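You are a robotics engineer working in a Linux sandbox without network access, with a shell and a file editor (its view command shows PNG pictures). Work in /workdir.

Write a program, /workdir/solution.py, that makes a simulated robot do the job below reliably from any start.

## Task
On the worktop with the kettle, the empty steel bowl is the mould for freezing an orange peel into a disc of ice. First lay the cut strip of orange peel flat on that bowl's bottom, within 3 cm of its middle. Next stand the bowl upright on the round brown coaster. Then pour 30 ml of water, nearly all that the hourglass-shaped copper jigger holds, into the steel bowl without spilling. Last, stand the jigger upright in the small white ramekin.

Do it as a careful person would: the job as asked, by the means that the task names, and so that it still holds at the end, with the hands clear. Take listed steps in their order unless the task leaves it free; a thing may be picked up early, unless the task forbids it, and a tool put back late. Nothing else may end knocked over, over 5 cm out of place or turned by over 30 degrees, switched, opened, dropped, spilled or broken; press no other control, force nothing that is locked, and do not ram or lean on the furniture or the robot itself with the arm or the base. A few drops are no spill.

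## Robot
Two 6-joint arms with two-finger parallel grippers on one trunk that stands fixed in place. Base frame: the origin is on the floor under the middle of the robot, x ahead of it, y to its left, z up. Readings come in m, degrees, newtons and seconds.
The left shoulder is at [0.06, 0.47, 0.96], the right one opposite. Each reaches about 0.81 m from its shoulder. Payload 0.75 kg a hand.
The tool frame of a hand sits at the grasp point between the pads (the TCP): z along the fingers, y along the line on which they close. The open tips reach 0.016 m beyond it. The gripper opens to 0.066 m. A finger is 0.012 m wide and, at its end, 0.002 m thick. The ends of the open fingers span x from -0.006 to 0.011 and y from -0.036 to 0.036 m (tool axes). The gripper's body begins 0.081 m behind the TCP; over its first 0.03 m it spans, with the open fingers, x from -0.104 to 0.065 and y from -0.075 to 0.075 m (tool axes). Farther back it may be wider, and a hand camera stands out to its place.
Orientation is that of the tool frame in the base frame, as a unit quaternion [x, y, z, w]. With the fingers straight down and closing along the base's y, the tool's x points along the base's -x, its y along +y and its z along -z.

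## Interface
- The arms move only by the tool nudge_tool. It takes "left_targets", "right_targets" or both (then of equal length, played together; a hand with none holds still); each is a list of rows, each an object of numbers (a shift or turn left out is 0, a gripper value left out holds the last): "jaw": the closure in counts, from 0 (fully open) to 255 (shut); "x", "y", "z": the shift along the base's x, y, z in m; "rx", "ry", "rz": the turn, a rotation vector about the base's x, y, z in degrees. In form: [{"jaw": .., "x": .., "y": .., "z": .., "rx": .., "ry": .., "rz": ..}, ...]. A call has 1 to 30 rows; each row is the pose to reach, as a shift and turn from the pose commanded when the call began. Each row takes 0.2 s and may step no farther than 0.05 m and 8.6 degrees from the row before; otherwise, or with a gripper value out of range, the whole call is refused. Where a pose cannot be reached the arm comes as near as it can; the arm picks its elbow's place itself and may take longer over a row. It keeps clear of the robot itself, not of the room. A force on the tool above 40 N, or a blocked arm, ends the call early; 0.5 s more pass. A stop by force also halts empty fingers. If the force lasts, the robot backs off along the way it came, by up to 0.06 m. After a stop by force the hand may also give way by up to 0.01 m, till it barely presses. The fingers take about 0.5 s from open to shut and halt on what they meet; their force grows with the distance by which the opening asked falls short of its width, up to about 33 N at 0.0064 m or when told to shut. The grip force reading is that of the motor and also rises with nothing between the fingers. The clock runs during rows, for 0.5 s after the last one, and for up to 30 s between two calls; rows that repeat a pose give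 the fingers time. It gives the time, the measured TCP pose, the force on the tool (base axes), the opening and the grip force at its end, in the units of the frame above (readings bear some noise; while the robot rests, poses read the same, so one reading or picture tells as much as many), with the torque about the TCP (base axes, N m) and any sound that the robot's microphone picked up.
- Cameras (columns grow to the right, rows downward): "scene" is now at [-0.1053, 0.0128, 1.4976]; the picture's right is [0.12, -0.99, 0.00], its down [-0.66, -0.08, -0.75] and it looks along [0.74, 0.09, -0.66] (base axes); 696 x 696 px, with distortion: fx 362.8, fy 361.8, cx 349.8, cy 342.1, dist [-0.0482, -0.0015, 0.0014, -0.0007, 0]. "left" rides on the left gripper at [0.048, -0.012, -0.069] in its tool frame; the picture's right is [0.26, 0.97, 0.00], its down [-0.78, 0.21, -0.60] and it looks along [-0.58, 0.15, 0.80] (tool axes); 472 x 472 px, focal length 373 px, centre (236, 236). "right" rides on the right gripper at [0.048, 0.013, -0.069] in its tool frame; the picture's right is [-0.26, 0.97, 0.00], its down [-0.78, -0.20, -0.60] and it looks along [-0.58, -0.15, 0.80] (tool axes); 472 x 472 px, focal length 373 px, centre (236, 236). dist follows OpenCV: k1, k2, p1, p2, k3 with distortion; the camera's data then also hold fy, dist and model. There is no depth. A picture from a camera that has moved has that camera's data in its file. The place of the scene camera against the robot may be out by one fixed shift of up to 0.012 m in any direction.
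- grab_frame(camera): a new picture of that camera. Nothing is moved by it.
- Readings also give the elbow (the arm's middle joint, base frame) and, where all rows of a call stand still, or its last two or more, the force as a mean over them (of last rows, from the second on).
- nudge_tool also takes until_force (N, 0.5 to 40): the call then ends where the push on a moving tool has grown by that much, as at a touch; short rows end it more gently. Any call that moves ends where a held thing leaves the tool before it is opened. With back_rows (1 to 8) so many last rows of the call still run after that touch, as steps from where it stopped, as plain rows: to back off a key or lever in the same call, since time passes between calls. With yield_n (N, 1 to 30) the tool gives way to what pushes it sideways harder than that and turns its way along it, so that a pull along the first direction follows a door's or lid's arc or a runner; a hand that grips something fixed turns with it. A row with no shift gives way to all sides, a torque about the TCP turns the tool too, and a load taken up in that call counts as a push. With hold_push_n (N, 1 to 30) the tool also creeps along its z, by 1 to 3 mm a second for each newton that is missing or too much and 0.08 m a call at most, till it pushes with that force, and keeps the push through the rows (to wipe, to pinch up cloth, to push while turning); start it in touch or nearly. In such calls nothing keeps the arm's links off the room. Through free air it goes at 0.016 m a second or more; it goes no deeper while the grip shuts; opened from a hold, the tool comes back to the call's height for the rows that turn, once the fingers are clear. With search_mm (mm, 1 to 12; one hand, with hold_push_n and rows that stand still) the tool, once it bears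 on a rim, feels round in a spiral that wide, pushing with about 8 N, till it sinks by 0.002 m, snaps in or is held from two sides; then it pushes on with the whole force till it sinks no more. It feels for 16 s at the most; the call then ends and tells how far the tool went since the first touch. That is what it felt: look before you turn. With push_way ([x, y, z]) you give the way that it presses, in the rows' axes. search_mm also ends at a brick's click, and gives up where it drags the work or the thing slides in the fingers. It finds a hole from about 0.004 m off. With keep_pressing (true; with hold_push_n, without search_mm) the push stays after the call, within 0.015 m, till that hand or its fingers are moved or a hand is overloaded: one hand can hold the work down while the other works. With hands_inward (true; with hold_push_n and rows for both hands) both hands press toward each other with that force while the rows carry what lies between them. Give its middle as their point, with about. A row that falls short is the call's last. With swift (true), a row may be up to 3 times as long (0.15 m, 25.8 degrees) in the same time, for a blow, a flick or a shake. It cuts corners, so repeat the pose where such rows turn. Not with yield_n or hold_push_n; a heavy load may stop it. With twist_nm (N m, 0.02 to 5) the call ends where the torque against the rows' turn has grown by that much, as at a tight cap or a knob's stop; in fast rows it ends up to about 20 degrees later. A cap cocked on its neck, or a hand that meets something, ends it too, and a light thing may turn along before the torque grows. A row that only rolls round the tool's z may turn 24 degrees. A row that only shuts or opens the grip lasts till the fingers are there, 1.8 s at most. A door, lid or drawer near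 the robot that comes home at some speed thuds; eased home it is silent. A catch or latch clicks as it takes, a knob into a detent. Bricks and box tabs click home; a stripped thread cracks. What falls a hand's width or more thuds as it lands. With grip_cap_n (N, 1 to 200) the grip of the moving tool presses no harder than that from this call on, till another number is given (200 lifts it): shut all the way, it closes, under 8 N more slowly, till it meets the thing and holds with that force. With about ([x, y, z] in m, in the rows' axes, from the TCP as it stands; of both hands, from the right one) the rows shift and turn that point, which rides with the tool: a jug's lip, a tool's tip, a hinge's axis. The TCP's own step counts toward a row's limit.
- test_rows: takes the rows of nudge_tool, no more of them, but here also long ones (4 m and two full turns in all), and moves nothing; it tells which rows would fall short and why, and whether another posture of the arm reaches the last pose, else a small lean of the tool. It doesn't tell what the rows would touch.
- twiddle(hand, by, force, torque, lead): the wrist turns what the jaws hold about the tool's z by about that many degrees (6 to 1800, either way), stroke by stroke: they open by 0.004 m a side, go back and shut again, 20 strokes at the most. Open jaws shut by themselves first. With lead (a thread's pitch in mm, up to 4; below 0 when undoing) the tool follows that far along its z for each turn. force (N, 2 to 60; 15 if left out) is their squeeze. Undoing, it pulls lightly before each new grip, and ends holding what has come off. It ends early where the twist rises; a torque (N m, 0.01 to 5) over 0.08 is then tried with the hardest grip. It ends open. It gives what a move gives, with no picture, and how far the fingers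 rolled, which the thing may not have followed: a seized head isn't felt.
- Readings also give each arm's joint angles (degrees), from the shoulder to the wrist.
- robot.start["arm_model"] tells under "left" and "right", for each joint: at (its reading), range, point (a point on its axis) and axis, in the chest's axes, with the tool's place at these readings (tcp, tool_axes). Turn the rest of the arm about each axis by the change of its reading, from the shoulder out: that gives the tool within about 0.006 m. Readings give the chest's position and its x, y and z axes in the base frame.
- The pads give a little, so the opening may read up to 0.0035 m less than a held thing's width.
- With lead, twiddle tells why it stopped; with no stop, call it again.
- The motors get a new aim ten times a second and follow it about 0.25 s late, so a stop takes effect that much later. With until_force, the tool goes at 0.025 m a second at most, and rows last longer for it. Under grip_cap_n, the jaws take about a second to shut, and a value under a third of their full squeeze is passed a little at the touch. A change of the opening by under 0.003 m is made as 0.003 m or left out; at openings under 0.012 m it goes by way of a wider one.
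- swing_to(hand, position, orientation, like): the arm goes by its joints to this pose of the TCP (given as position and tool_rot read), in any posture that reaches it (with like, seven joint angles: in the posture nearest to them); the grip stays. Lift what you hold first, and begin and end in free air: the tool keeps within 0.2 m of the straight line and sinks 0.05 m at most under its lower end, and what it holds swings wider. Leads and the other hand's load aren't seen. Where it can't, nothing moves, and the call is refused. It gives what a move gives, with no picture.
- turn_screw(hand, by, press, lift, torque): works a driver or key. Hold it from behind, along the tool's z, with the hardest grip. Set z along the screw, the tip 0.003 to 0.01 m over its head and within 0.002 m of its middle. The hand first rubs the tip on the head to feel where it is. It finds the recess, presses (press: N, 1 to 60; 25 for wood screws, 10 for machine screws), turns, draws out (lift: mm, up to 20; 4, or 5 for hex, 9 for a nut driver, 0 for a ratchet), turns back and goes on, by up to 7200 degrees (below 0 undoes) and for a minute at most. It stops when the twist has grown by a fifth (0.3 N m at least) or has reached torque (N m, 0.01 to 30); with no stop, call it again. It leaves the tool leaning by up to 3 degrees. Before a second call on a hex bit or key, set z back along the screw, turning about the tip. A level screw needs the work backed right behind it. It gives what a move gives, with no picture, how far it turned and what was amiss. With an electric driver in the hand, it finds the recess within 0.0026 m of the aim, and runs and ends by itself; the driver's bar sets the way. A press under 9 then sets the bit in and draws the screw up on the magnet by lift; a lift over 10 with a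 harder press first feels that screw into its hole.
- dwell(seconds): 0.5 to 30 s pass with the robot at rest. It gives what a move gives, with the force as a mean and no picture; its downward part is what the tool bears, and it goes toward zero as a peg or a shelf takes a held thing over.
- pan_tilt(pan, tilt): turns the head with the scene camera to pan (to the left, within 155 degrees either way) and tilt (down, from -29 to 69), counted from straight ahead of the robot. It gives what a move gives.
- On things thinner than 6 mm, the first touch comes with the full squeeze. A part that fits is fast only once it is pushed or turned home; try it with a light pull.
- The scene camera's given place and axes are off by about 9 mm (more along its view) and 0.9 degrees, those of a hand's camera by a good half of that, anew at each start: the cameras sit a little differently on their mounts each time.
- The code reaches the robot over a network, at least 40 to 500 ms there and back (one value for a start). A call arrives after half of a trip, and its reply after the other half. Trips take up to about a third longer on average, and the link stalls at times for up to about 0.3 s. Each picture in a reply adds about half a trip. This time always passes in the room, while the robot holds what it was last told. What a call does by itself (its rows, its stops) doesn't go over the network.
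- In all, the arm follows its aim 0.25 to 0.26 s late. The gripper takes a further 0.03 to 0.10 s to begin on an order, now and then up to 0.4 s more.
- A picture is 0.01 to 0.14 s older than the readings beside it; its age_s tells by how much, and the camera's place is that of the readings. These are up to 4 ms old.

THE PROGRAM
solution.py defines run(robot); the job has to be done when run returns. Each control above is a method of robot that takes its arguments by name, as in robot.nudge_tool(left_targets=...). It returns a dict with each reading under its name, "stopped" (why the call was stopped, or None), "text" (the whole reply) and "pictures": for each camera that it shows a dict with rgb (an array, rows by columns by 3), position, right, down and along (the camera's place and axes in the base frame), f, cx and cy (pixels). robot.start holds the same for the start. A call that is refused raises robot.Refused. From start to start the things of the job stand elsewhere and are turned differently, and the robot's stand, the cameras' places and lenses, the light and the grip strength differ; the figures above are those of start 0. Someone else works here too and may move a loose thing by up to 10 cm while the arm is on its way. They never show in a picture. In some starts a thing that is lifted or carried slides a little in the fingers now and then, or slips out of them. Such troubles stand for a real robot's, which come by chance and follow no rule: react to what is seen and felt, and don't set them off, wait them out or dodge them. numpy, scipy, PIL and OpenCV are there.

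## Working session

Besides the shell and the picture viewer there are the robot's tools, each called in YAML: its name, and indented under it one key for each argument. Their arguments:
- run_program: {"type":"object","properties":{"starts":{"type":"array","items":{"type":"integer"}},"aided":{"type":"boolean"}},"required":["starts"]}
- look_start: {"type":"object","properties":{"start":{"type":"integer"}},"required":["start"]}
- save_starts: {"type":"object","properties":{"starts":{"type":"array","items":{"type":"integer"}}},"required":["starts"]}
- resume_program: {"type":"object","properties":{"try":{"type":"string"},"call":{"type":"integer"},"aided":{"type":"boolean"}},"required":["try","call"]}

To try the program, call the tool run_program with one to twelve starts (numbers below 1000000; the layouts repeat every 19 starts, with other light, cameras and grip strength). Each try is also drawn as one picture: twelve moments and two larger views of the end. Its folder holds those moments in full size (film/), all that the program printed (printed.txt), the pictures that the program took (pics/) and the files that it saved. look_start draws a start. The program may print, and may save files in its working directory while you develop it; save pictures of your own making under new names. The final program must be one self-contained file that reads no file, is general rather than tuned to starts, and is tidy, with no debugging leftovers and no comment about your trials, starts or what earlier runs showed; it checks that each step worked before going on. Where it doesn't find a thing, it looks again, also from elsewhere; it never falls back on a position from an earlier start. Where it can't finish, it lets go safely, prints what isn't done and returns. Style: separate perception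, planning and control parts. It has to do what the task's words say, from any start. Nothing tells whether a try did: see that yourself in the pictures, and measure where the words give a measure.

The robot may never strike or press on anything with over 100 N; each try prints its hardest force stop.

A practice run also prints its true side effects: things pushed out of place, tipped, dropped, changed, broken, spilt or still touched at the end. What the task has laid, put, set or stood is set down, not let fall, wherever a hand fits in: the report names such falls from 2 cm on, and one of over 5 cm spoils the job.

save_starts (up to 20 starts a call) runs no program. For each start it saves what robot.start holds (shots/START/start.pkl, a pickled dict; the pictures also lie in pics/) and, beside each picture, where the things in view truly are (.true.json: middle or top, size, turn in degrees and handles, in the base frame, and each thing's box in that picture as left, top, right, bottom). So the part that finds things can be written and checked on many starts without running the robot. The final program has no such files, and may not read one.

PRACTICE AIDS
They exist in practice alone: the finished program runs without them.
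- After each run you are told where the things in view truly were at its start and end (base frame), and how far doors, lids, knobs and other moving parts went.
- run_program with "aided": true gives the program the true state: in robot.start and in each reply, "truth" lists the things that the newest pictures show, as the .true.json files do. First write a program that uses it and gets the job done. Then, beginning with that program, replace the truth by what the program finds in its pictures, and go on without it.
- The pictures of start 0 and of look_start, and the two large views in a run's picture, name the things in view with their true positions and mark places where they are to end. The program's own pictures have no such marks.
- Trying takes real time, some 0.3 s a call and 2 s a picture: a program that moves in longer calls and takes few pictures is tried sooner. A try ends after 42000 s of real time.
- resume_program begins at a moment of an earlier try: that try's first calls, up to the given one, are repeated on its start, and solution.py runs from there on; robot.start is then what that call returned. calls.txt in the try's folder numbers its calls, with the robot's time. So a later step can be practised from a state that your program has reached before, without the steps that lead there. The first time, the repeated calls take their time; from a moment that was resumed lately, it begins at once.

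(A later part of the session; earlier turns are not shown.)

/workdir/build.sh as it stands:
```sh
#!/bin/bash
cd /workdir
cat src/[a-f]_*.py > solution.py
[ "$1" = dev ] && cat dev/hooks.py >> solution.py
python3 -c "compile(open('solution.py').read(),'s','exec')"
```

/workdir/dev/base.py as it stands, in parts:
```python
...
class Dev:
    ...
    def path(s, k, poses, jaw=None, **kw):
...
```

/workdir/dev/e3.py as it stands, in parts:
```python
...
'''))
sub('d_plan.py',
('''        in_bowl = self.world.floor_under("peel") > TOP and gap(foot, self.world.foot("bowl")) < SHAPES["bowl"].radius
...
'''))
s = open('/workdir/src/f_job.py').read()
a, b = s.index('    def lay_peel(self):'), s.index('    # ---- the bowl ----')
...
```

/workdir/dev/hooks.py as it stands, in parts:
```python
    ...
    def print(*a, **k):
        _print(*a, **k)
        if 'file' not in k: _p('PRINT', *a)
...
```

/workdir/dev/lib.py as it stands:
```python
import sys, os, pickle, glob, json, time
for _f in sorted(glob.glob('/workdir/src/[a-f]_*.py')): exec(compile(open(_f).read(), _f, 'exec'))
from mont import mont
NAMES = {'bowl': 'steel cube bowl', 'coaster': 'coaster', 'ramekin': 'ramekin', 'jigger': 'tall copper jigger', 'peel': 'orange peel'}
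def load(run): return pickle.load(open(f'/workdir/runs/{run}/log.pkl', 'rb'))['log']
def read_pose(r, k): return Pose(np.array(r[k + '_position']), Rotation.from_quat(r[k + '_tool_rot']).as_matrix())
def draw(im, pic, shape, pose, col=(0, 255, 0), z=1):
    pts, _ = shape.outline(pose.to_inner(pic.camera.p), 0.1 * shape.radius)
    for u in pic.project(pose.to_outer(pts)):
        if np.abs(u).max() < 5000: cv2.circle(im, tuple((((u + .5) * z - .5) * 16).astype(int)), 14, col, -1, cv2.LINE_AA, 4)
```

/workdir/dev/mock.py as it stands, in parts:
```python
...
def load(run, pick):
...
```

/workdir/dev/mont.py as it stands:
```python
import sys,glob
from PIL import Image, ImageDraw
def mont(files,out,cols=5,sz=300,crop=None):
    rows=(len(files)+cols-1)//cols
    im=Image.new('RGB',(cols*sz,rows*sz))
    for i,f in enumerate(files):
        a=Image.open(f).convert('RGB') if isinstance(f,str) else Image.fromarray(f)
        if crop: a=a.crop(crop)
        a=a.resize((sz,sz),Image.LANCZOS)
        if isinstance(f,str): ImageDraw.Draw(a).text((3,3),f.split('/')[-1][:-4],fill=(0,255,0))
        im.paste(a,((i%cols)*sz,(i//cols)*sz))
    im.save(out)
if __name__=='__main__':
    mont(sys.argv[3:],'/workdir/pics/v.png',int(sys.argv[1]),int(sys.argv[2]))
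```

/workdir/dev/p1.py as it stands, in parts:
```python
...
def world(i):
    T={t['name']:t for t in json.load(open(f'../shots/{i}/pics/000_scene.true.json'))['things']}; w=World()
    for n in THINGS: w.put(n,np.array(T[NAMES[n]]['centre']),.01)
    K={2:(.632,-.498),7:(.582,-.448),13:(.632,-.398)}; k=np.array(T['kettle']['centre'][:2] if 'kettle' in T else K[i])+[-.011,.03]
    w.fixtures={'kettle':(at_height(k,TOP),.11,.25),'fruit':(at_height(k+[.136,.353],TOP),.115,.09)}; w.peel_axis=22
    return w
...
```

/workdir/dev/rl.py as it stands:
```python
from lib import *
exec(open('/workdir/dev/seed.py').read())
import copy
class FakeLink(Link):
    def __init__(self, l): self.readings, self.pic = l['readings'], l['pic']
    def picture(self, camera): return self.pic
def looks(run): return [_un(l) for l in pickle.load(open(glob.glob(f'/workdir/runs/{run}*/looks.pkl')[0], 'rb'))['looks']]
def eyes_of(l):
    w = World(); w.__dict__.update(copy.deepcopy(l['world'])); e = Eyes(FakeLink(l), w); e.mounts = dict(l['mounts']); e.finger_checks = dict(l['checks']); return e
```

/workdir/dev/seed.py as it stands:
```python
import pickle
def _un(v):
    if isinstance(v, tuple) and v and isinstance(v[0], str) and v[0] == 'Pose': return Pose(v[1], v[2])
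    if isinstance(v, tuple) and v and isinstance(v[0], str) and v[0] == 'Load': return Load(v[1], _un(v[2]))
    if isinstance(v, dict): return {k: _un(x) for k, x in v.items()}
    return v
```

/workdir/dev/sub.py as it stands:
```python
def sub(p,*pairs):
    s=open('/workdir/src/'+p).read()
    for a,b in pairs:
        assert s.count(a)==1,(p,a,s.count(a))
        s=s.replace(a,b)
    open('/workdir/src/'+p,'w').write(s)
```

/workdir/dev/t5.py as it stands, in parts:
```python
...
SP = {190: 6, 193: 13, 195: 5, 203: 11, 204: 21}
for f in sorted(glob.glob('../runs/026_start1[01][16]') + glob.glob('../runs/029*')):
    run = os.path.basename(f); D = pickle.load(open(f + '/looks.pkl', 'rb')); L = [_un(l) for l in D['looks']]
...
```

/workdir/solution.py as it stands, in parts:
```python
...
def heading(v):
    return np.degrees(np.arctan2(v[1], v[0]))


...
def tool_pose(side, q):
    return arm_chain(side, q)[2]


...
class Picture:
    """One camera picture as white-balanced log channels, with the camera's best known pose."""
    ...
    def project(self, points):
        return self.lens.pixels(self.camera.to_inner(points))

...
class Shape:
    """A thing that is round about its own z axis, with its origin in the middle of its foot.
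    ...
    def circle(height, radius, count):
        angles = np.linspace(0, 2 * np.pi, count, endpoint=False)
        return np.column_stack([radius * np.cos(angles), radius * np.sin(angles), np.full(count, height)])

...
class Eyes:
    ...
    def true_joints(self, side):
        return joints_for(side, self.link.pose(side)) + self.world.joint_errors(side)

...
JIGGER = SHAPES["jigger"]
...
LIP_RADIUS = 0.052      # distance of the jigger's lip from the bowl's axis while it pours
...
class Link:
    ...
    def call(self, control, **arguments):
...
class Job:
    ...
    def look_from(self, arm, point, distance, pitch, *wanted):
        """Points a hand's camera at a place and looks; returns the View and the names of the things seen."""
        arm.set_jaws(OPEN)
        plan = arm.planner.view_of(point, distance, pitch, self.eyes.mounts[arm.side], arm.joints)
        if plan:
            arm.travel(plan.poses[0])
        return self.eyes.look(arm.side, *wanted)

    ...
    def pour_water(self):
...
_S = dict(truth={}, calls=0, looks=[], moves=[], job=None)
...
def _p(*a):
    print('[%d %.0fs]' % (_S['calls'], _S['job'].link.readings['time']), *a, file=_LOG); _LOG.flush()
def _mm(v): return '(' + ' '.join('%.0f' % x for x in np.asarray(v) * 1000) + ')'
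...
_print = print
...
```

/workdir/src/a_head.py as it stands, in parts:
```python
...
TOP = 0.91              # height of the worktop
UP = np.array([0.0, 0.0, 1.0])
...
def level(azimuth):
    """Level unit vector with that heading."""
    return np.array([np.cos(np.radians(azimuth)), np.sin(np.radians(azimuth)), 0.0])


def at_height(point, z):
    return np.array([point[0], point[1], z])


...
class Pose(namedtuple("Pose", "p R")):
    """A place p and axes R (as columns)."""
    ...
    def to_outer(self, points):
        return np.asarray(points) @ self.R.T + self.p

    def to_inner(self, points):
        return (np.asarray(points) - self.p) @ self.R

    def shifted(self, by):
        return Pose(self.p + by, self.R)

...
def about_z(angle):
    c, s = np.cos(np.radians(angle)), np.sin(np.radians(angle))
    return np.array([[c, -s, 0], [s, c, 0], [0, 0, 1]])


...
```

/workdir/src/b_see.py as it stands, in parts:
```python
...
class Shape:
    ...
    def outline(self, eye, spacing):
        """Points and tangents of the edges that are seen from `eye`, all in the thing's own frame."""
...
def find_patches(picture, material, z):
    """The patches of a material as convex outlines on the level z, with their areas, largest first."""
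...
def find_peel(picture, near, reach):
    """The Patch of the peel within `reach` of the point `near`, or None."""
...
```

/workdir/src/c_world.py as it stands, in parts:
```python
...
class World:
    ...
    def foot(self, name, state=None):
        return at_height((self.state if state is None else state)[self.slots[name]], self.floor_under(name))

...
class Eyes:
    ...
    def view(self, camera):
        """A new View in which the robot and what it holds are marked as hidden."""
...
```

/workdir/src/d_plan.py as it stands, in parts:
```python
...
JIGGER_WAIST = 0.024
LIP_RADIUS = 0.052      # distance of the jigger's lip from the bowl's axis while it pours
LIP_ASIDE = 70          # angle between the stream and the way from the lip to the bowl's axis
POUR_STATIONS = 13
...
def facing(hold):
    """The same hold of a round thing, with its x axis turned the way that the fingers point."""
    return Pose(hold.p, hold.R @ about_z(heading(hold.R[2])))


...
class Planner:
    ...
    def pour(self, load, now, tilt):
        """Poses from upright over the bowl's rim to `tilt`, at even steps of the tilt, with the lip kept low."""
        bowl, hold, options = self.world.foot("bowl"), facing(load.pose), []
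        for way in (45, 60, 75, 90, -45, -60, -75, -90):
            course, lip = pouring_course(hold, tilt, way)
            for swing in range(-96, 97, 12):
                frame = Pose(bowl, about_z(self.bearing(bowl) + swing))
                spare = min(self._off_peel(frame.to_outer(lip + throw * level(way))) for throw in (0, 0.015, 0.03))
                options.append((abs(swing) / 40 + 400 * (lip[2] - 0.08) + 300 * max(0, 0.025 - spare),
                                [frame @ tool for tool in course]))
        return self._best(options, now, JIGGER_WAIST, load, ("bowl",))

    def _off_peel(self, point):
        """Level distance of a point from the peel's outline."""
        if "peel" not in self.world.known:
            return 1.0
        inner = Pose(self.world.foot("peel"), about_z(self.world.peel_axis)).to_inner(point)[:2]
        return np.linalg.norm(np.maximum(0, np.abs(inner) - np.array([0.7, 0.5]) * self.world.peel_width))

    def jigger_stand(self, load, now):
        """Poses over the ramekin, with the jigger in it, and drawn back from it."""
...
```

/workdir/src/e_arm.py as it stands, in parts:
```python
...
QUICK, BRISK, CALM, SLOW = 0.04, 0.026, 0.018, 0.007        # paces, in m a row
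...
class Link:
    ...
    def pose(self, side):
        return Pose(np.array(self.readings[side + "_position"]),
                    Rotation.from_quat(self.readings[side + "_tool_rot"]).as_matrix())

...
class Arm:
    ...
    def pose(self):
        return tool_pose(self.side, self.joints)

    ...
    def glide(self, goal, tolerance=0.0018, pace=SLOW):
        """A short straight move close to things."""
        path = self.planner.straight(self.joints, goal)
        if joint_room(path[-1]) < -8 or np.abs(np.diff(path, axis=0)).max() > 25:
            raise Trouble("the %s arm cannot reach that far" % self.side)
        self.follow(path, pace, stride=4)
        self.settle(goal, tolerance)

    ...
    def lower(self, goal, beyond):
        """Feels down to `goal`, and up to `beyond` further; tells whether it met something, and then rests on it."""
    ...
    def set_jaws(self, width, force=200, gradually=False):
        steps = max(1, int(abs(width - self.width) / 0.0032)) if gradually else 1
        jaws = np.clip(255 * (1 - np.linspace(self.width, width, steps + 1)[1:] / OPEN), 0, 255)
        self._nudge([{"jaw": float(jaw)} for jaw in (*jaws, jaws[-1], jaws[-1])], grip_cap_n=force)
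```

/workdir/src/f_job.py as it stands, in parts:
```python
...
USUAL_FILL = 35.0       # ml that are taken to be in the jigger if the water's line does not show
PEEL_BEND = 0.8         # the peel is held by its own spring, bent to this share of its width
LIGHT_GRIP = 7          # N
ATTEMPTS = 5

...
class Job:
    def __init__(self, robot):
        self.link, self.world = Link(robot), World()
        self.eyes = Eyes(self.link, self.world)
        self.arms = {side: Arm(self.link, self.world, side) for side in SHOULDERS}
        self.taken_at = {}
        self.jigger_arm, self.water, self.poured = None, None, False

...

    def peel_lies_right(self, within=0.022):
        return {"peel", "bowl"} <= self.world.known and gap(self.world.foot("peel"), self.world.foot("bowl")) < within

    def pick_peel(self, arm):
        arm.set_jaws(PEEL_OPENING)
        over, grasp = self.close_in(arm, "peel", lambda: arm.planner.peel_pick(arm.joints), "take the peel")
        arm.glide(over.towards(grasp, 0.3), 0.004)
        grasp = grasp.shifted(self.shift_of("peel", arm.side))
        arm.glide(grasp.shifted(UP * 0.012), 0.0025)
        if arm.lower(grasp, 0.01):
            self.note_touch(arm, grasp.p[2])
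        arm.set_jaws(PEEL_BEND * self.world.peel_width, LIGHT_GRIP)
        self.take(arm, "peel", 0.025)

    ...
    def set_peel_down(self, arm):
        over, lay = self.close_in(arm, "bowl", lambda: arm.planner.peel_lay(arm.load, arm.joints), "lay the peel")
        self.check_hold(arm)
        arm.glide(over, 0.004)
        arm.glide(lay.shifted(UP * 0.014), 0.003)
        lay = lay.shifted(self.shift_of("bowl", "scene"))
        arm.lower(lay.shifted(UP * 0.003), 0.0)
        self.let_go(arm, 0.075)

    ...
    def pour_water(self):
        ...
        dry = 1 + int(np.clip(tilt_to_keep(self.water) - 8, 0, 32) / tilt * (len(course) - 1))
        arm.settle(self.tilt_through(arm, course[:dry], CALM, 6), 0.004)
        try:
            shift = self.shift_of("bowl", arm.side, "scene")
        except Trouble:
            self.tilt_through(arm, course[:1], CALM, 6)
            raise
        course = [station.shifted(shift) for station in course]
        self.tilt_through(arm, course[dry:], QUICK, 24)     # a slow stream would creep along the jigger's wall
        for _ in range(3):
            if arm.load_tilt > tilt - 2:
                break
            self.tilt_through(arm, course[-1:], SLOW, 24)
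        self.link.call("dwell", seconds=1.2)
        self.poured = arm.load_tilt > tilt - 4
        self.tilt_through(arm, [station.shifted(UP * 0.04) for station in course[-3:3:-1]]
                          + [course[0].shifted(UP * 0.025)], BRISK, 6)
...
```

```bash
cd /workdir/dev; python3 - <<'E'
from sub import sub
sub('f_job.py',
("ATTEMPTS = 5", "POUR_PACE = 0.014       # m a row: the jigger empties in about four seconds\nATTEMPTS = 8"),
("        self.taken_at = {}\n", "        self.taken_at, self.peel_picks = {}, 0\n"),
("within=0.022):\n        return {\"peel\"", "within=0.02):\n        return {\"peel\""),
("        arm.set_jaws(PEEL_BEND * self.world.peel_width, LIGHT_GRIP)\n",
 "        self.peel_picks += 1\n        arm.set_jaws(np.interp(self.peel_picks, (2, 4), PEEL_BENDS) * self.world.peel_width, LIGHT_GRIP)\n"),
("PEEL_BEND = 0.8         # the peel is held by its own spring, bent to this share of its width",
 "PEEL_BENDS = 0.8, 0.72  # the peel is held by its own spring, bent to this share of its width: at first, at last"),
("        arm.lower(lay.shifted(UP * 0.003), 0.0)\n", "        if arm.lower(lay.shifted(UP * 0.004), 0.0):\n            arm.glide(arm.pose.shifted(UP * 0.002), 0.003)\n"),
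("course[dry:], QUICK, 24)     # a slow stream would creep along the jigger's wall", "course[dry:], POUR_PACE, 24)"),
)
sub('d_plan.py',
("""LIP_RADIUS = 0.052      # distance of the jigger's lip from the bowl's axis while it pours
LIP_ASIDE = 70          # angle""", """LIP_RADIUS = 0.015      # distance of the jigger's lip from the bowl's axis while it pours
LIP_ASIDE = 0           # angle"""),
("""        bowl, hold, options = self.world.foot("bowl"), facing(load.pose), []
""", """        bowl, hold, options = self.world.foot("bowl"), facing(load.pose), []
        if "peel" in self.world.known and LIP_ASIDE == 0:
            offset = at_height(self.world.foot("peel") - bowl, 0)
            bowl = bowl + offset * min(1, 0.012 / np.linalg.norm(offset))
"""),
("""                spare = min(self._off_peel(frame.to_outer(lip + throw * level(way))) for throw in (0, 0.015, 0.03))
                options.append((abs(swing) / 40 + 400 * (lip[2] - 0.08) + 300 * max(0, 0.025 - spare),
                                [frame @ tool for tool in course]))
""", """                options.append((abs(swing) / 40 + 400 * (lip[2] - 0.08), [frame @ tool for tool in course]))
"""),
('''    def _off_peel(self, point):
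        """Level distance of a point from the peel's outline."""
        if "peel" not in self.world.known:
            return 1.0
        inner = Pose(self.world.foot("peel"), about_z(self.world.peel_axis)).to_inner(point)[:2]
        return np.linalg.norm(np.maximum(0, np.abs(inner) - np.array([0.7, 0.5]) * self.world.peel_width))

''', ''),
)
E
cd /workdir; python3 - <<'E'
import pickle
for s in range(19):
    S=pickle.load(open(f'shots/{s}/start.pkl','rb')); print(s, round(S['pictures']['scene']['f'],2), end='; ')
E
grep -n "QUICK" src/*.py; cat dev/t4.py
```

```text
0 362.8; 1 331.1; 2 344.6; 3 349.0; 4 334.2; 5 365.1; 6 357.0; 7 339.5; 8 384.9; 9 372.1; 10 358.2; 11 364.3; 12 404.1; 13 391.9; 14 351.1; 15 331.5; 16 381.8; 17 357.8; 18 338.1; src/e_arm.py:5:QUICK, BRISK, CALM, SLOW = 0.04, 0.026, 0.018, 0.007        # paces, in m a row
from rl import *
from rl import _un
import cv2
rows=[]
for s in sys.argv[1:]:
    f = glob.glob('../runs/'+s)[0]; L = [_un(l) for l in pickle.load(open(f + '/looks.pkl', 'rb'))['looks']]
    held = [l for l in L if any(x and x.name == 'jigger' for x in l['world']['loads'].values())]
    pre = [l for l in held if 'bowl' in l['wanted'] and l['camera']=='scene'][-1]
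    post = [l for l in L if l['call']>pre['call'] and l['camera']=='scene']
    ims=[]
    for l in [pre, post[0], post[-1]]:
        P = Picture(l['pic']); c = P.project(np.array([pre['truth']['steel cube bowl']['centre']]))[0].astype(int)
        im = cv2.resize(np.ascontiguousarray(l['pic']['rgb'][c[1]-80:c[1]+80, c[0]-100:c[0]+100, ::-1]), None, fx=1.6, fy=1.6, interpolation=cv2.INTER_CUBIC)
        cv2.putText(im, '%s +%.0f' % (s[-3:], l['readings']['time']-pre['readings']['time']), (3,14), 0, 0.5, (0,0,255), 1); ims.append(im)
    rows.append(np.hstack(ims))
if len(rows)%2: rows.append(rows[0]*0)
cv2.imwrite('/workdir/pics/v.png', np.vstack([np.hstack(rows[i:i+2]) for i in range(0,len(rows),2)]))
```

```bash
cd /workdir; cat > dev/x9.py <<'E'

A, B = ('A', 0.015, 0, 0.014), ('B', 0.045, 150, 0.009)
VAR = {362.8: A, 331.1: B, 344.6: B, 349.0: A, 334.2: A, 365.1: B, 357.0: A, 384.9: B, 391.9: A, 351.1: B, 381.8: A, 372.1: B}
_run0 = run
_pw, _sj = Job.pour_water, Job.stand_jigger
_shots = []
def _snap(job, cam):
    r = job.link.call('grab_frame', camera=cam); T = {t['name']: t for t in r.get('truth', [])}
    p = r['pictures'][cam]; P = Picture(p); P.camera = tool_pose(cam, job.eyes.true_joints(cam)) @ job.eyes.mounts[cam]
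    b = job.world.foot('bowl'); px = P.project(np.array([b]))[0]; d = P.camera.to_inner(b)[2]
    _shots.append((job.link.readings['time'] - _S['t0'], p['rgb'], px, d)); _p('snap', T.get('orange peel'), T.get('steel cube bowl'))
    pickle.dump(_shots, open('shots.pkl', 'wb'))
_tt = Job.tilt_through
def _tt2(job, arm, stations, pace, stride):
    t = job.link.readings['time']; r = _tt(job, arm, stations, pace, stride)
    _p('tilt_through', pace, 'took %.1f' % (job.link.readings['time'] - t), 'tilt %.1f' % arm.load_tilt)
    if pace == POUR_PACE:
        _S['t0'] = job.link.readings['time']; b = job.world.foot('bowl')
        lips = [s.to_outer(Shape.circle(JIGGER.height, JIGGER.radius, 36)) for s in stations]
        _p('LIPS', ' '.join(_mm(l[l[:, 2].argmin()] - b) for l in lips), 'heading %.0f' % heading(stations[-1].R[:, 2]), 'peel', _mm(job.world.foot('peel') - b), job.world.peel_axis)
        _snap(job, arm.side)
    return r
Job.tilt_through = _tt2
def _pw2(job):
    _pw(job); _snap(job, job.jigger_arm.side)
def _sj2(job):
    _sj(job); arm = job.jigger_arm; _p('END of job')
    job.look_from(arm, job.world.foot('bowl'), 0.2, 85); _snap(job, arm.side)
Job.pour_water, Job.stand_jigger = _pw2, _sj2
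def run(robot):
    global LIP_RADIUS, LIP_ASIDE, POUR_PACE
    f = robot.start['pictures']['scene']['f']; name, LIP_RADIUS, LIP_ASIDE, POUR_PACE = VAR[min(VAR, key=lambda k: abs(k - f))]
    _print('variant', name); _run0(robot)
E
./build.sh dev; cat dev/x9.py >> solution.py; cat > dev/m9.py <<'E'
import sys; sys.path.insert(0, '/workdir/dev')
from mock import *
import time
for run in ('029_start190', '029_start191', '029_start193', '029_start194','029_start195', '029_start198','029_start199','029_start203', '029_start204'):
  for v in 'AB':
    G, Robot = load(run, lambda L: [l for l in L if any(x and x.name == 'jigger' for x in l['world']['loads'].values())][0])
    _, G['LIP_RADIUS'], G['LIP_ASIDE'], G['POUR_PACE'] = G[v]
    r = Robot(); job = G['_S']['job'] = G['Job'](r)
    job.eyes.look = lambda *a: (None, set(G['THINGS']))
    try:
        job.pour_water()
    except Exception as e: print(run, v, 'EXC', repr(e))
    print(run, v, job.jigger_arm.side, [l.strip()[:230] for l in open('dev.txt') if 'LIPS' in l or ('tilt_through %s' % G['POUR_PACE']) in l])
E
python3 dev/m9.py
```

```text
029_start190 A EXC Trouble('the right arm does not get to its place')
029_start190 A right []
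029_start190 B EXC Trouble('the right arm does not get to its place')
029_start190 B right []
029_start191 A EXC Trouble('the left arm does not get to its place')
029_start191 A left []
029_start191 B EXC Trouble('the left arm does not get to its place')
029_start191 B left []
029_start193 A EXC Trouble('the right arm does not get to its place')
029_start193 A right []
029_start193 B EXC Trouble('the right arm does not get to its place')
029_start193 B right []
029_start194 A EXC Trouble('the right arm does not get to its place')
029_start194 A right []
029_start194 B EXC Trouble('the right arm does not get to its place')
029_start194 B right []
029_start195 A EXC Trouble('the right arm does not get to its place')
029_start195 A right []
029_start195 B EXC Trouble('the right arm does not get to its place')
029_start195 B right []
029_start198 A EXC Trouble('the right arm does not get to its place')
029_start198 A right []
029_start198 B EXC Trouble('the right arm does not get to its place')
029_start198 B right []
029_start199 A EXC Trouble('the right arm does not get to its place')
029_start199 A right []
029_start199 B EXC Trouble('the right arm does not get to its place')
029_start199 B right []
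029_start203 A EXC Trouble('the right arm does not get to its place')
029_start203 A right []
029_start203 B EXC Trouble('the right arm does not get to its place')
029_start203 B right []
029_start204 A EXC Trouble('the right arm does not get to its place')
029_start204 A right []
029_start204 B EXC Trouble('the right arm does not get to its place')
029_start204 B right []
```

```bash
cd /workdir; sed -i "s/    r = Robot(); job/    G['DEAD_BAND'] = np.zeros(6); r = Robot(); job/" dev/m9.py; python3 dev/m9.py
```

```text
029_start190 A right ['[8 252s] tilt_through 0.014 took 4.8 tilt 74.3', '[8 252s] LIPS (2 -14 169) (2 -14 161) (2 -14 143) (2 -14 124) (2 -14 109) (2 -14 108) (2 -14 107) (2 -14 103) heading 138 peel (-11 -5 3) 72.0']
029_start190 B right ['[10 257s] tilt_through 0.009 took 8.8 tilt 74.3', '[10 257s] LIPS (-44 2 147) (-44 2 147) (-44 2 143) (-44 2 139) (-44 2 132) (-44 2 121) (-44 2 109) (-44 2 96) heading 150 peel (-11 -5 3) 72.0']
029_start191 A left ['[7 165s] tilt_through 0.014 took 4.8 tilt 74.3', '[7 165s] LIPS (-13 0 169) (-13 0 162) (-13 0 143) (-13 0 124) (-13 0 108) (-13 0 101) (-13 0 93) (-13 0 85) heading 42 peel (-2 10 3) 30.0']
029_start191 B left ['[8 168s] tilt_through 0.009 took 7.8 tilt 74.3', '[8 168s] LIPS (-15 -43 146) (-15 -43 146) (-15 -43 141) (-15 -43 136) (-15 -43 130) (-15 -43 121) (-15 -43 109) (-15 -43 97) heading -79 peel (-2 10 3) 30.0']
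029_start193 A right ['[7 181s] tilt_through 0.014 took 4.8 tilt 74.3', '[7 181s] LIPS (-15 4 169) (-15 4 161) (-15 4 143) (-15 4 124) (-15 4 111) (-15 4 110) (-15 4 105) (-15 4 104) heading -24 peel (108 264 -6) 84.0']
029_start193 B right ['[7 182s] tilt_through 0.009 took 7.8 tilt 74.3', '[7 182s] LIPS (20 -40 146) (20 -40 146) (20 -40 141) (20 -40 136) (20 -40 130) (20 -40 121) (20 -40 109) (20 -40 97) heading -33 peel (108 264 -6) 84.0']
029_start194 A right ['[6 173s] tilt_through 0.014 took 4.8 tilt 74.3', '[6 173s] LIPS (-14 6 169) (-14 6 162) (-14 6 143) (-14 6 124) (-14 6 108) (-14 6 100) (-14 6 92) (-14 6 86) heading -23 peel (4 368 -6) 72.0']
029_start194 B right ['[7 176s] tilt_through 0.009 took 7.8 tilt 74.3', '[7 176s] LIPS (19 -41 146) (19 -41 146) (19 -41 141) (19 -41 136) (19 -41 130) (19 -41 121) (19 -41 109) (19 -41 97) heading -35 peel (4 368 -6) 72.0']
029_start195 A right ['[6 215s] tilt_through 0.014 took 4.8 tilt 74.3', '[6 215s] LIPS (1 -15 169) (1 -15 162) (1 -15 143) (1 -15 124) (1 -15 107) (1 -15 99) (1 -15 92) (1 -15 84) heading 95 peel (176 375 -6) 6.0']
029_start195 B right ['[7 219s] tilt_through 0.009 took 8.0 tilt 74.3', '[7 219s] LIPS (26 -37 146) (26 -37 146) (26 -37 141) (26 -37 136) (26 -37 130) (26 -37 121) (26 -37 109) (26 -37 97) heading -25 peel (176 375 -6) 6.0']
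029_start198 A right ['[7 265s] tilt_through 0.014 took 4.8 tilt 74.3', '[7 265s] LIPS (-14 6 169) (-14 6 162) (-14 6 143) (-14 6 124) (-14 6 109) (-14 6 102) (-14 6 93) (-14 6 85) heading -23 peel (36 333 -6) 66.0']
029_start198 B right ['[7 267s] tilt_through 0.009 took 7.8 tilt 74.3', '[7 267s] LIPS (19 -41 146) (19 -41 146) (19 -41 141) (19 -41 136) (19 -41 130) (19 -41 121) (19 -41 109) (19 -41 97) heading -35 peel (36 333 -6) 66.0']
029_start199 A right ['[7 198s] tilt_through 0.014 took 4.8 tilt 74.3', '[7 198s] LIPS (-17 -5 169) (-17 -5 161) (-17 -5 143) (-17 -5 124) (-17 -5 110) (-17 -5 109) (-17 -5 107) (-17 -5 104) heading -24 peel (-2 -9 3) -42.0']
029_start199 B right ['[8 200s] tilt_through 0.009 took 7.8 tilt 74.3', '[8 200s] LIPS (-43 11 147) (-43 11 147) (-43 11 143) (-43 11 139) (-43 11 132) (-43 11 121) (-43 11 109) (-43 11 96) heading 138 peel (-2 -9 3) -42.0']
029_start203 A right ['[7 250s] tilt_through 0.014 took 4.8 tilt 74.3', '[7 250s] LIPS (-4 -4 169) (-4 -4 162) (-4 -4 143) (-4 -4 124) (-4 -4 109) (-4 -4 101) (-4 -4 93) (-4 -4 85) heading 89 peel (-8 21 3) -34.0']
029_start203 B right ['[8 253s] tilt_through 0.009 took 7.8 tilt 74.3', '[8 253s] LIPS (21 -40 146) (21 -40 146) (21 -40 141) (21 -40 136) (21 -40 130) (21 -40 121) (21 -40 109) (21 -40 97) heading -32 peel (-8 21 3) -34.0']
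029_start204 A right ['[6 236s] tilt_through 0.014 took 4.8 tilt 74.3', '[6 236s] LIPS (6 -14 169) (6 -14 161) (6 -14 143) (6 -14 124) (6 -14 108) (6 -14 100) (6 -14 93) (6 -14 85) heading 108 peel (-20 251 -6) 4.0']
029_start204 B right ['[7 239s] tilt_through 0.009 took 8.4 tilt 74.3', '[7 239s] LIPS (-45 3 146) (-45 3 146) (-45 3 141) (-45 3 136) (-45 3 130) (-45 3 121) (-45 3 109) (-45 3 97) heading 147 peel (-20 251 -6) 4.0']
```

```bash
cd /workdir; for s in 194 195 204; do echo == $s; grep -nE "put peel|>> (stand_bowl|pour_water|pick_bowl)|look .*'peel'" runs/029_start$s/dev.txt | cut -c1-200 | tail -8; done; grep -n "def find_peel" -A32 src/b_see.py; grep -n "def find_patches" -A28 src/b_see.py
```

```text
== 194
24:[20 25s] look left ('peel',) p(6 -2) | d(-0 -0 -0)(-0.0 -0.0 0.0) je(-0.3 -0.4 -0.1 -0.5 -1.8 -2.0) | b:-
38:[53 60s]    put peel [0.482 0.369 0.919] was None
41:[57 67s] look left ('peel',) p(10 -2) | d(-1 -0 -0)(-0.0 0.2 -0.2) je(-0.3 -0.3 -0.1 -0.3 -2.1 -1.2) | b:0.13/0.37/0.52
42:[57 67s] >> stand_bowl
45:[58 67s] >> pick_bowl
68:[95 114s] look left ('bowl', 'peel') b(10 -8) j(6 -5) r(5 -8) | d(2 -1 -1)(-0.2 -0.4 0.4) je(-0.2 -0.1 -0.2 -0.2 -2.5 -1.8) | j:0.35/0.84/0.39 b:0.28/0.63/0.74 r:0.41/0.80/0.74
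71:[98 119s] >> pour_water
72:[98 119s] >> stand_bowl
== 195
24:[21 32s] look left ('peel',) p(5 3) | d(-0 -0 0)(-0.0 0.0 0.0) je(-0.1 -0.3 -0.4 -0.2 -0.7 0.4) | b:-
38:[52 75s]    put peel [0.53  0.354 0.922] was None
41:[56 83s] look left ('peel',) p(7 -1) b(7 -1) | d(1 -1 0)(-0.2 -0.3 0.0) je(-0.1 0.1 -0.4 -0.4 -1.5 0.6) | b:0.39/0.99/0.29
42:[56 83s] >> stand_bowl
45:[57 83s] >> pick_bowl
68:[89 135s] look left ('bowl', 'peel') b(6 -5) j(6 -7) r(4 -5) | d(-1 1 1)(0.2 0.2 0.8) je(-0.2 0.1 -0.6 -0.2 -1.2 -0.0) | b:0.52/0.82/0.80 j:0.55/0.85/0.72 r:0.43/0.77/1.00
71:[92 142s] >> pour_water
72:[92 142s] >> stand_bowl
== 204
44:[61 82s] look left ('peel', 'bowl') p(3 4) b(3 4) | d(0 1 0)(0.2 0.0 0.1) je(-0.3 -0.0 0.2 2.3 0.2 1.1) | b:0.57/0.90/0.72
45:[61 82s] >> stand_bowl
48:[62 82s] >> pick_bowl
67:[84 120s] >> stand_bowl
70:[85 120s] >> pick_bowl
93:[123 170s] look left ('bowl', 'peel') b(2 1) j(2 -3) r(5 -2) | d(1 0 -2)(0.2 -0.0 0.1) je(-0.6 0.2 0.1 2.2 0.3 0.9) | b:0.34/0.72/0.71 j:0.43/0.86/0.69 r:0.48/0.88/0.80
96:[126 176s] >> pour_water
97:[126 176s] >> stand_bowl
355:def find_peel(picture, near, reach):
356-    """The Patch of the peel within `reach` of the point `near`, or None."""
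357-    for area, patch in find_patches(picture, "peel", near[2]):
358-        length = 2 * np.linalg.norm(patch.outline - patch.middle, axis=1).max()
359-        around = picture.project(patch.middle + 1.3 * (patch.outline - patch.middle))
360-        on_fruit = picture.look_up(picture.materials["fruit"], around).mean() > 0.15
361-        if 0.0011 < area < 0.0036 and length < 0.095 and gap(patch.middle, near) < reach and not on_fruit:
362-            return patch
363-    return None
364-
365-
366-def long_axis(outline):
367-    """Heading across which an outline is narrowest, and its width there."""
368-    headings = np.arange(-90, 90, 2.0)
369-    widths = np.array([np.ptp(outline @ level(h + 90)) for h in headings])
370-    return headings[gaussian_filter1d(widths, 4, mode="wrap").argmin()], widths.min()
371-
372-
373-JIGGER_BOTTOM, JIGGER_WALL = 0.0507, 0.0007
374-
375-
376-def water_height(picture, pose):
377-    """Height of the water in the jigger at `pose` above its foot, or None if no clear line is seen."""
378-    shape, eye = SHAPES["jigger"], pose.to_inner(picture.camera.p)
379-    away = np.array([level(heading(-eye) + a) for a in np.linspace(-65, 65, 40)])
380-    heights = np.arange(0.088, 0.1195, 0.00025)
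381-    rings = (shape.radius_at(heights) - JIGGER_WALL)[:, None, None] * away + heights[:, None, None] * UP
382-    pixels = picture.project(pose.to_outer(rings))
383-    wall = np.dstack([map_coordinates(picture.channels[..., k], [pixels[..., 1], pixels[..., 0]], order=1)
384-                      for k in range(3)])
385-    step = np.linalg.norm(gaussian_filter1d(wall, 1.5, axis=0, order=1), axis=2)
386-    line = np.sqrt(step).mean(1)[heights < 0.116]
387-    return heights[line.argmax()] if line.max() > 1.3 * np.median(line) else None
337:def find_patches(picture, material, z):
338-    """The patches of a material as convex outlines on the level z, with their areas, largest first."""
339-    mask = ((picture.materials[material] > 0.5) & (picture.hidden == 0)).astype(np.uint8)
340-    mask = cv2.morphologyEx(mask, cv2.MORPH_CLOSE, np.ones((3, 3), np.uint8))
341-    patches = []
342-    for contour in cv2.findContours(mask, cv2.RETR_EXTERNAL, cv2.CHAIN_APPROX_NONE)[0]:
343-        if len(contour) < 20:
344-            continue
345-        outline = picture.on_level(cv2.convexHull(contour)[:, 0], z)
346-        moments = cv2.moments(np.float32(1000 * outline[:, :2]))
347-        if moments["m00"] > 0:
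348-            middle = np.array([moments["m10"], moments["m01"]]) / moments["m00"] / 1000
349-            fringe = contour + 3 * np.array([[1, 0], [-1, 0], [0, 1], [0, -1]])
350-            whole = picture.shows(fringe).all(1).mean() > 0.93
351-            patches.append((moments["m00"] / 1e6, Patch(at_height(middle, z), outline, whole)))
352-    return sorted(patches, key=lambda pair: -pair[0])
353-
354-
355-def find_peel(picture, near, reach):
356-    """The Patch of the peel within `reach` of the point `near`, or None."""
357-    for area, patch in find_patches(picture, "peel", near[2]):
358-        length = 2 * np.linalg.norm(patch.outline - patch.middle, axis=1).max()
359-        around = picture.project(patch.middle + 1.3 * (patch.outline - patch.middle))
360-        on_fruit = picture.look_up(picture.materials["fruit"], around).mean() > 0.15
361-        if 0.0011 < area < 0.0036 and length < 0.095 and gap(patch.middle, near) < reach and not on_fruit:
362-            return patch
363-    return None
364-
365-
```

```bash
cd /workdir/dev; cat rl.py; cat > t6.py <<'E'
from rl import *
from rl import _un
import cv2
ims=[]
for f in sorted(glob.glob('../runs/029*')):
    L = [_un(l) for l in pickle.load(open(f + '/looks.pkl', 'rb'))['looks']]
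    l = [l for l in L if l['wanted']==('bowl','peel')][-1]
    e = eyes_of(l); v = e.view(l['camera']); P = v.picture
    ps = find_patches(P, 'peel', TOP+0.014)
    print(f[-3:], [(round(a*1e4,1), p.whole, p.middle.round(3)) for a,p in ps[:3]], l['truth']['orange peel']['centre'], find_peel(P, at_height((0.5,0),TOP+0.005), 0.6) is not None)
    im = np.ascontiguousarray(l['pic']['rgb'][..., ::-1]).copy()
    im[P.hidden>0] //= 2
    for a,p in ps[:3]: cv2.polylines(im, [P.project(p.outline).astype(np.int32)], True, (255,0,0), 1)
    cv2.putText(im, f[-3:], (3,14), 0, 0.5, (0,0,255), 1); ims.append(im)
cv2.imwrite('/workdir/pics/v.png', np.vstack([np.hstack(ims[i:i+4]) for i in range(0,12,4)]))
E
python3 t6.py
```

```text
from lib import *
exec(open('/workdir/dev/seed.py').read())
import copy
class FakeLink(Link):
    def __init__(self, l): self.readings, self.pic = l['readings'], l['pic']
    def picture(self, camera): return self.pic
def looks(run): return [_un(l) for l in pickle.load(open(glob.glob(f'/workdir/runs/{run}*/looks.pkl')[0], 'rb'))['looks']]
def eyes_of(l):
    w = World(); w.__dict__.update(copy.deepcopy(l['world'])); e = Eyes(FakeLink(l), w); e.mounts = dict(l['mounts']); e.finger_checks = dict(l['checks']); return e
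190 [(75.1, np.True_, array([ 0.895, -0.129,  0.924])), (72.7, np.True_, array([ 0.948, -0.218,  0.924])), (33.5, np.True_, array([ 1.049, -0.14 ,  0.924]))] [0.504, 0.088, 0.924] True
191 [(59.5, np.True_, array([ 0.857, -0.081,  0.924])), (51.1, np.True_, array([0.81 , 0.002, 0.924])), (38.7, np.False_, array([ 0.94 , -0.005,  0.924]))] [0.532, 0.178, 0.924] True
193 [(61.8, np.True_, array([ 0.822, -0.138,  0.924])), (52.1, np.True_, array([ 0.774, -0.054,  0.924])), (36.0, np.True_, array([0.515, 0.084, 0.924]))] [0.507, 0.079, 0.924] False
194 [(71.3, np.True_, array([ 0.823, -0.14 ,  0.924])), (64.7, np.False_, array([ 0.768, -0.061,  0.924])), (35.8, np.True_, array([0.478, 0.005, 0.924]))] [0.474, 0.011, 0.924] False
195 [(38.5, np.True_, array([0.346, 0.018, 0.924])), (0.5, np.True_, array([0.362, 0.058, 0.924]))] [0.343, 0.017, 0.924] False
197 [(58.3, np.True_, array([ 0.765, -0.101,  0.924])), (32.8, np.False_, array([ 0.9  , -0.112,  0.924])), (29.4, np.True_, array([ 0.464, -0.007,  0.924]))] [0.464, -0.003, 0.924] True
198 [(182.8, np.True_, array([ 0.781, -0.111,  0.924])), (49.6, np.True_, array([ 0.895, -0.075,  0.924])), (34.3, np.True_, array([0.497, 0.037, 0.924]))] [0.505, 0.053, 0.924] False
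199 [(71.0, np.True_, array([ 0.821, -0.084,  0.924])), (66.2, np.True_, array([0.77 , 0.003, 0.924])), (48.5, np.True_, array([ 0.91 , -0.002,  0.924]))] [0.489, 0.096, 0.924] True
200 [(176.3, np.False_, array([ 0.876, -0.02 ,  0.924])), (28.8, np.True_, array([0.473, 0.096, 0.924])), (6.7, np.False_, array([0.985, 0.037, 0.924]))] [0.478, 0.1, 0.924] True
201 [(66.4, np.True_, array([ 0.876, -0.142,  0.924])), (57.9, np.True_, array([ 0.831, -0.058,  0.924])), (30.9, np.True_, array([0.538, 0.079, 0.924]))] [0.532, 0.083, 0.924] True
203 [(63.4, np.True_, array([ 0.891, -0.133,  0.924])), (27.6, np.True_, array([0.415, 0.021, 0.924])), (10.0, np.False_, array([ 0.811, -0.067,  0.924]))] [0.415, 0.029, 0.924] True
204 [(83.8, np.True_, array([ 0.921, -0.206,  0.924])), (62.3, np.False_, array([ 0.858, -0.132,  0.924])), (34.8, np.True_, array([ 0.428, -0.016,  0.924]))] [0.426, -0.014, 0.924] False
```

View /workdir/pics/v.png

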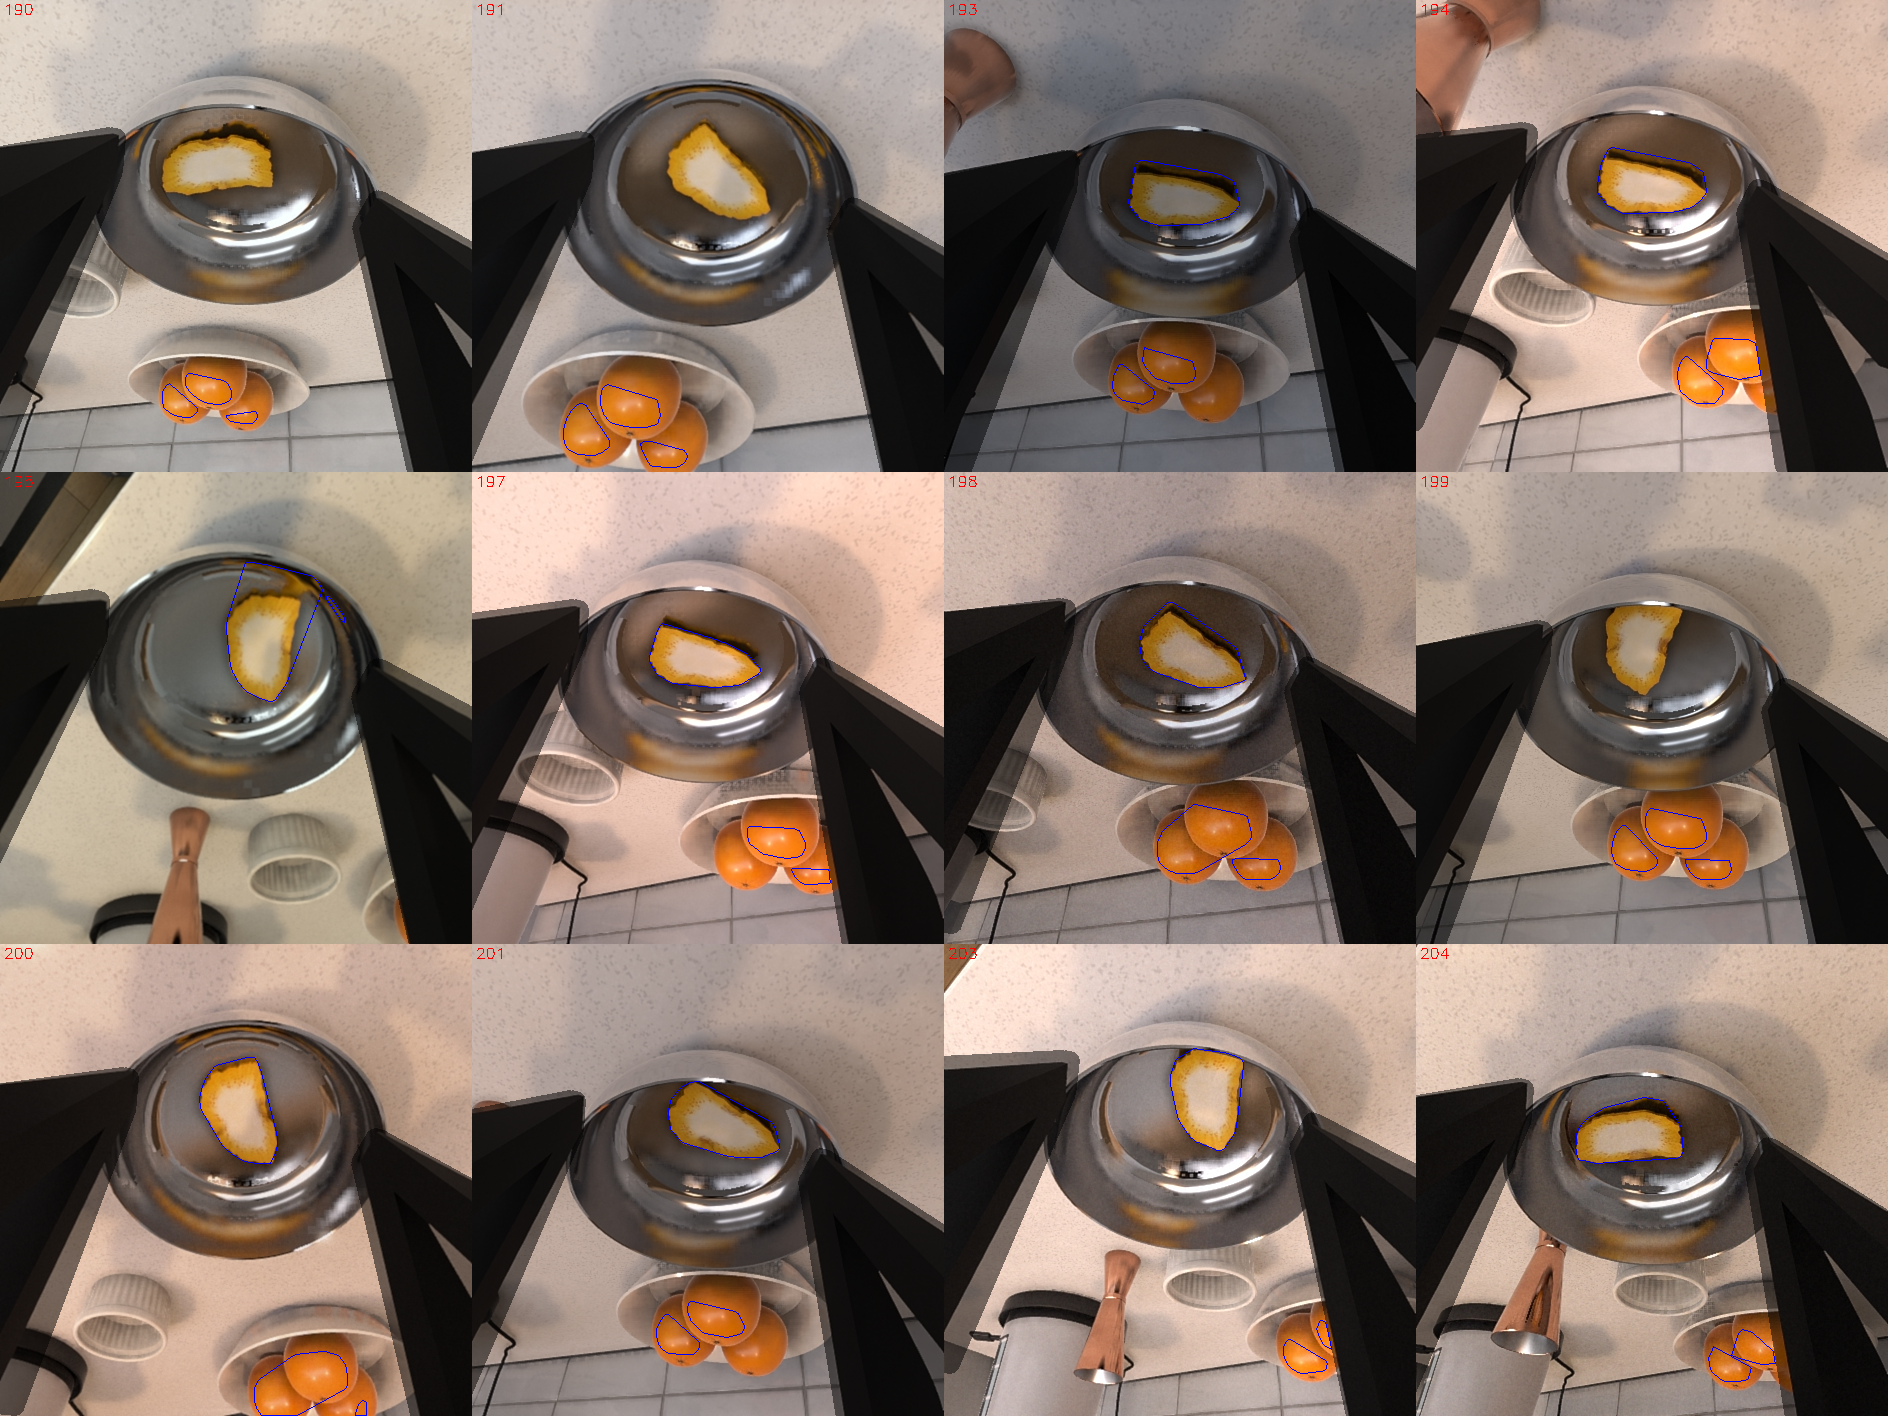

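```bash
cd /workdir/dev; sed -n 1,95p ../src/b_see.py; cat lib.py
```

```text
# ======================================================================================================
# Perception: pictures and the shapes in them
# ======================================================================================================

class Lens:
    """Maps between camera axes (right, down, along) and pixels."""

    def __init__(self, data):
        self.focal = np.array([data["f"], data.get("fy", data["f"])])
        self.centre = np.array([data["cx"], data["cy"]]) - 0.5
        self.dist = np.asarray(data.get("dist", np.zeros(5)), float)

    def pixels(self, points):
        depth = np.maximum(points[..., 2], 1e-3)
        x, y = np.clip(points[..., 0] / depth, -2, 2), np.clip(points[..., 1] / depth, -2, 2)
        if self.dist.any():
            k1, k2, p1, p2, k3 = self.dist
            r2 = np.minimum(x * x + y * y, 2.5)
            gain = 1 + r2 * (k1 + r2 * (k2 + r2 * k3))
            x, y = (x * gain + 2 * p1 * x * y + p2 * (r2 + 2 * x * x),
                    y * gain + p1 * (r2 + 2 * y * y) + 2 * p2 * x * y)
        return np.stack([x, y], -1) * self.focal + self.centre

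    def rays(self, pixels):
        flat = (np.asarray(pixels, float).reshape(-1, 1, 2) - self.centre) / self.focal
        flat = cv2.undistortPoints(flat, np.eye(3), self.dist)[:, 0]
        return unit(np.column_stack([flat, np.ones(len(flat))]))


def band(x, low, high, soft):
    """1 between low and high, falling to 0 over `soft` outside."""
    return np.clip(np.minimum(x - low, high - x) / soft + 1, 0, 1)


class Picture:
    """One camera picture as white-balanced log channels, with the camera's best known pose."""

    def __init__(self, data):
        self.lens = Lens(data)
        self.camera = Pose(np.asarray(data["position"], float), Rotation.from_matrix(
            np.column_stack([data["right"], data["down"], data["along"]])).as_matrix())
        self.rgb = np.asarray(data["rgb"])
        log = np.log(cv2.GaussianBlur(self.rgb.astype(np.float32), (0, 0), 0.7) + 10)
        channels = np.dstack([log.mean(2), log[..., 0] - log[..., 1], log[..., 1] - log[..., 2]])
        pale = np.hypot(channels[..., 1], channels[..., 2]) < 0.4
        pale &= channels[..., 0] >= np.percentile(channels[..., 0][pale], 75)
        self.channels = channels - np.median(channels[pale], axis=0)
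        self.hidden = np.zeros(self.rgb.shape[:2], np.uint8)
        self.materials = self._materials()
        self._edge_maps = {}

    def _materials(self):
        light, red, yellow = cv2.split(cv2.GaussianBlur(self.channels, (0, 0), 0.8))
        chroma, hue = np.hypot(red, yellow), np.degrees(np.arctan2(yellow, red))
        return {
            "peel": band(chroma, 0.36, 3, 0.12) * band(hue, 69, 95, 4) * band(light, -1.5, 1, 0.2),
            "cork": band(chroma, 0.26, 0.65, 0.12) * band(hue, 47, 64, 8) * band(light, -1.2, 0, 0.3),
            "copper": band(chroma, 0.18, 0.7, 0.1) * band(hue, 15, 42, 8),
            "fruit": band(chroma, 0.75, 3, 0.15) * band(hue, 35, 66, 4) * band(light, -1.3, 1, 0.2),
            "steel": band(chroma, 0, 0.25, 0.15) * band(light, -4, -0.4, 0.25),
            "china": band(chroma, 0, 0.09, 0.06) * band(light, -0.6, 0.15, 0.2),
            "black": band(chroma, 0, 0.25, 0.15) * band(light, -4, -1.1, 0.3),
        }

    def project(self, points):
        return self.lens.pixels(self.camera.to_inner(points))

    def on_level(self, pixels, z):
        """Where the rays through these pixels meet the level plane at height z."""
        rays = self.lens.rays(pixels) @ self.camera.R.T
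        return self.camera.p + rays * ((z - self.camera.p[2]) / np.minimum(rays[:, 2:], -1e-3))

    def pixels_per_metre(self, point):
        return self.lens.focal[0] / max(self.camera.to_inner(point)[2], 0.03)

    def hide(self, pixels, margin):
        """Marks the convex hull of these pixels as covered by something else."""
        hull = cv2.convexHull(np.round(pixels).astype(np.int32))
        cv2.fillConvexPoly(self.hidden, hull, 1)
        cv2.polylines(self.hidden, [hull], True, 1, int(2 * margin + 1))

    def look_up(self, image, pixels):
        """Values of an image of any size at these pixels of the picture."""
        zoom = image.shape[1] / self.rgb.shape[1]
        at = ((pixels + 0.5) * zoom).astype(int)
        return image[np.clip(at[..., 1], 0, image.shape[0] - 1), np.clip(at[..., 0], 0, image.shape[1] - 1)]

    def shows(self, pixels):
        inside = ((pixels > 2) & (pixels < np.array(self.rgb.shape[1::-1]) - 3)).all(-1)
        return inside & (self.look_up(self.hidden, pixels) == 0)

    def edge_map(self, zoom, weights, faint):
        """Edge directions as doubled-angle vectors, of length near 1 where the contrast is over `faint`."""
        key = (round(zoom, 1), weights, faint)
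        if key not in self._edge_maps:
import sys, os, pickle, glob, json, time
for _f in sorted(glob.glob('/workdir/src/[a-f]_*.py')): exec(compile(open(_f).read(), _f, 'exec'))
from mont import mont
NAMES = {'bowl': 'steel cube bowl', 'coaster': 'coaster', 'ramekin': 'ramekin', 'jigger': 'tall copper jigger', 'peel': 'orange peel'}
def load(run): return pickle.load(open(f'/workdir/runs/{run}/log.pkl', 'rb'))['log']
def read_pose(r, k): return Pose(np.array(r[k + '_position']), Rotation.from_quat(r[k + '_tool_rot']).as_matrix())
def draw(im, pic, shape, pose, col=(0, 255, 0), z=1):
    pts, _ = shape.outline(pose.to_inner(pic.camera.p), 0.1 * shape.radius)
    for u in pic.project(pose.to_outer(pts)):
        if np.abs(u).max() < 5000: cv2.circle(im, tuple((((u + .5) * z - .5) * 16).astype(int)), 14, col, -1, cv2.LINE_AA, 4)
```

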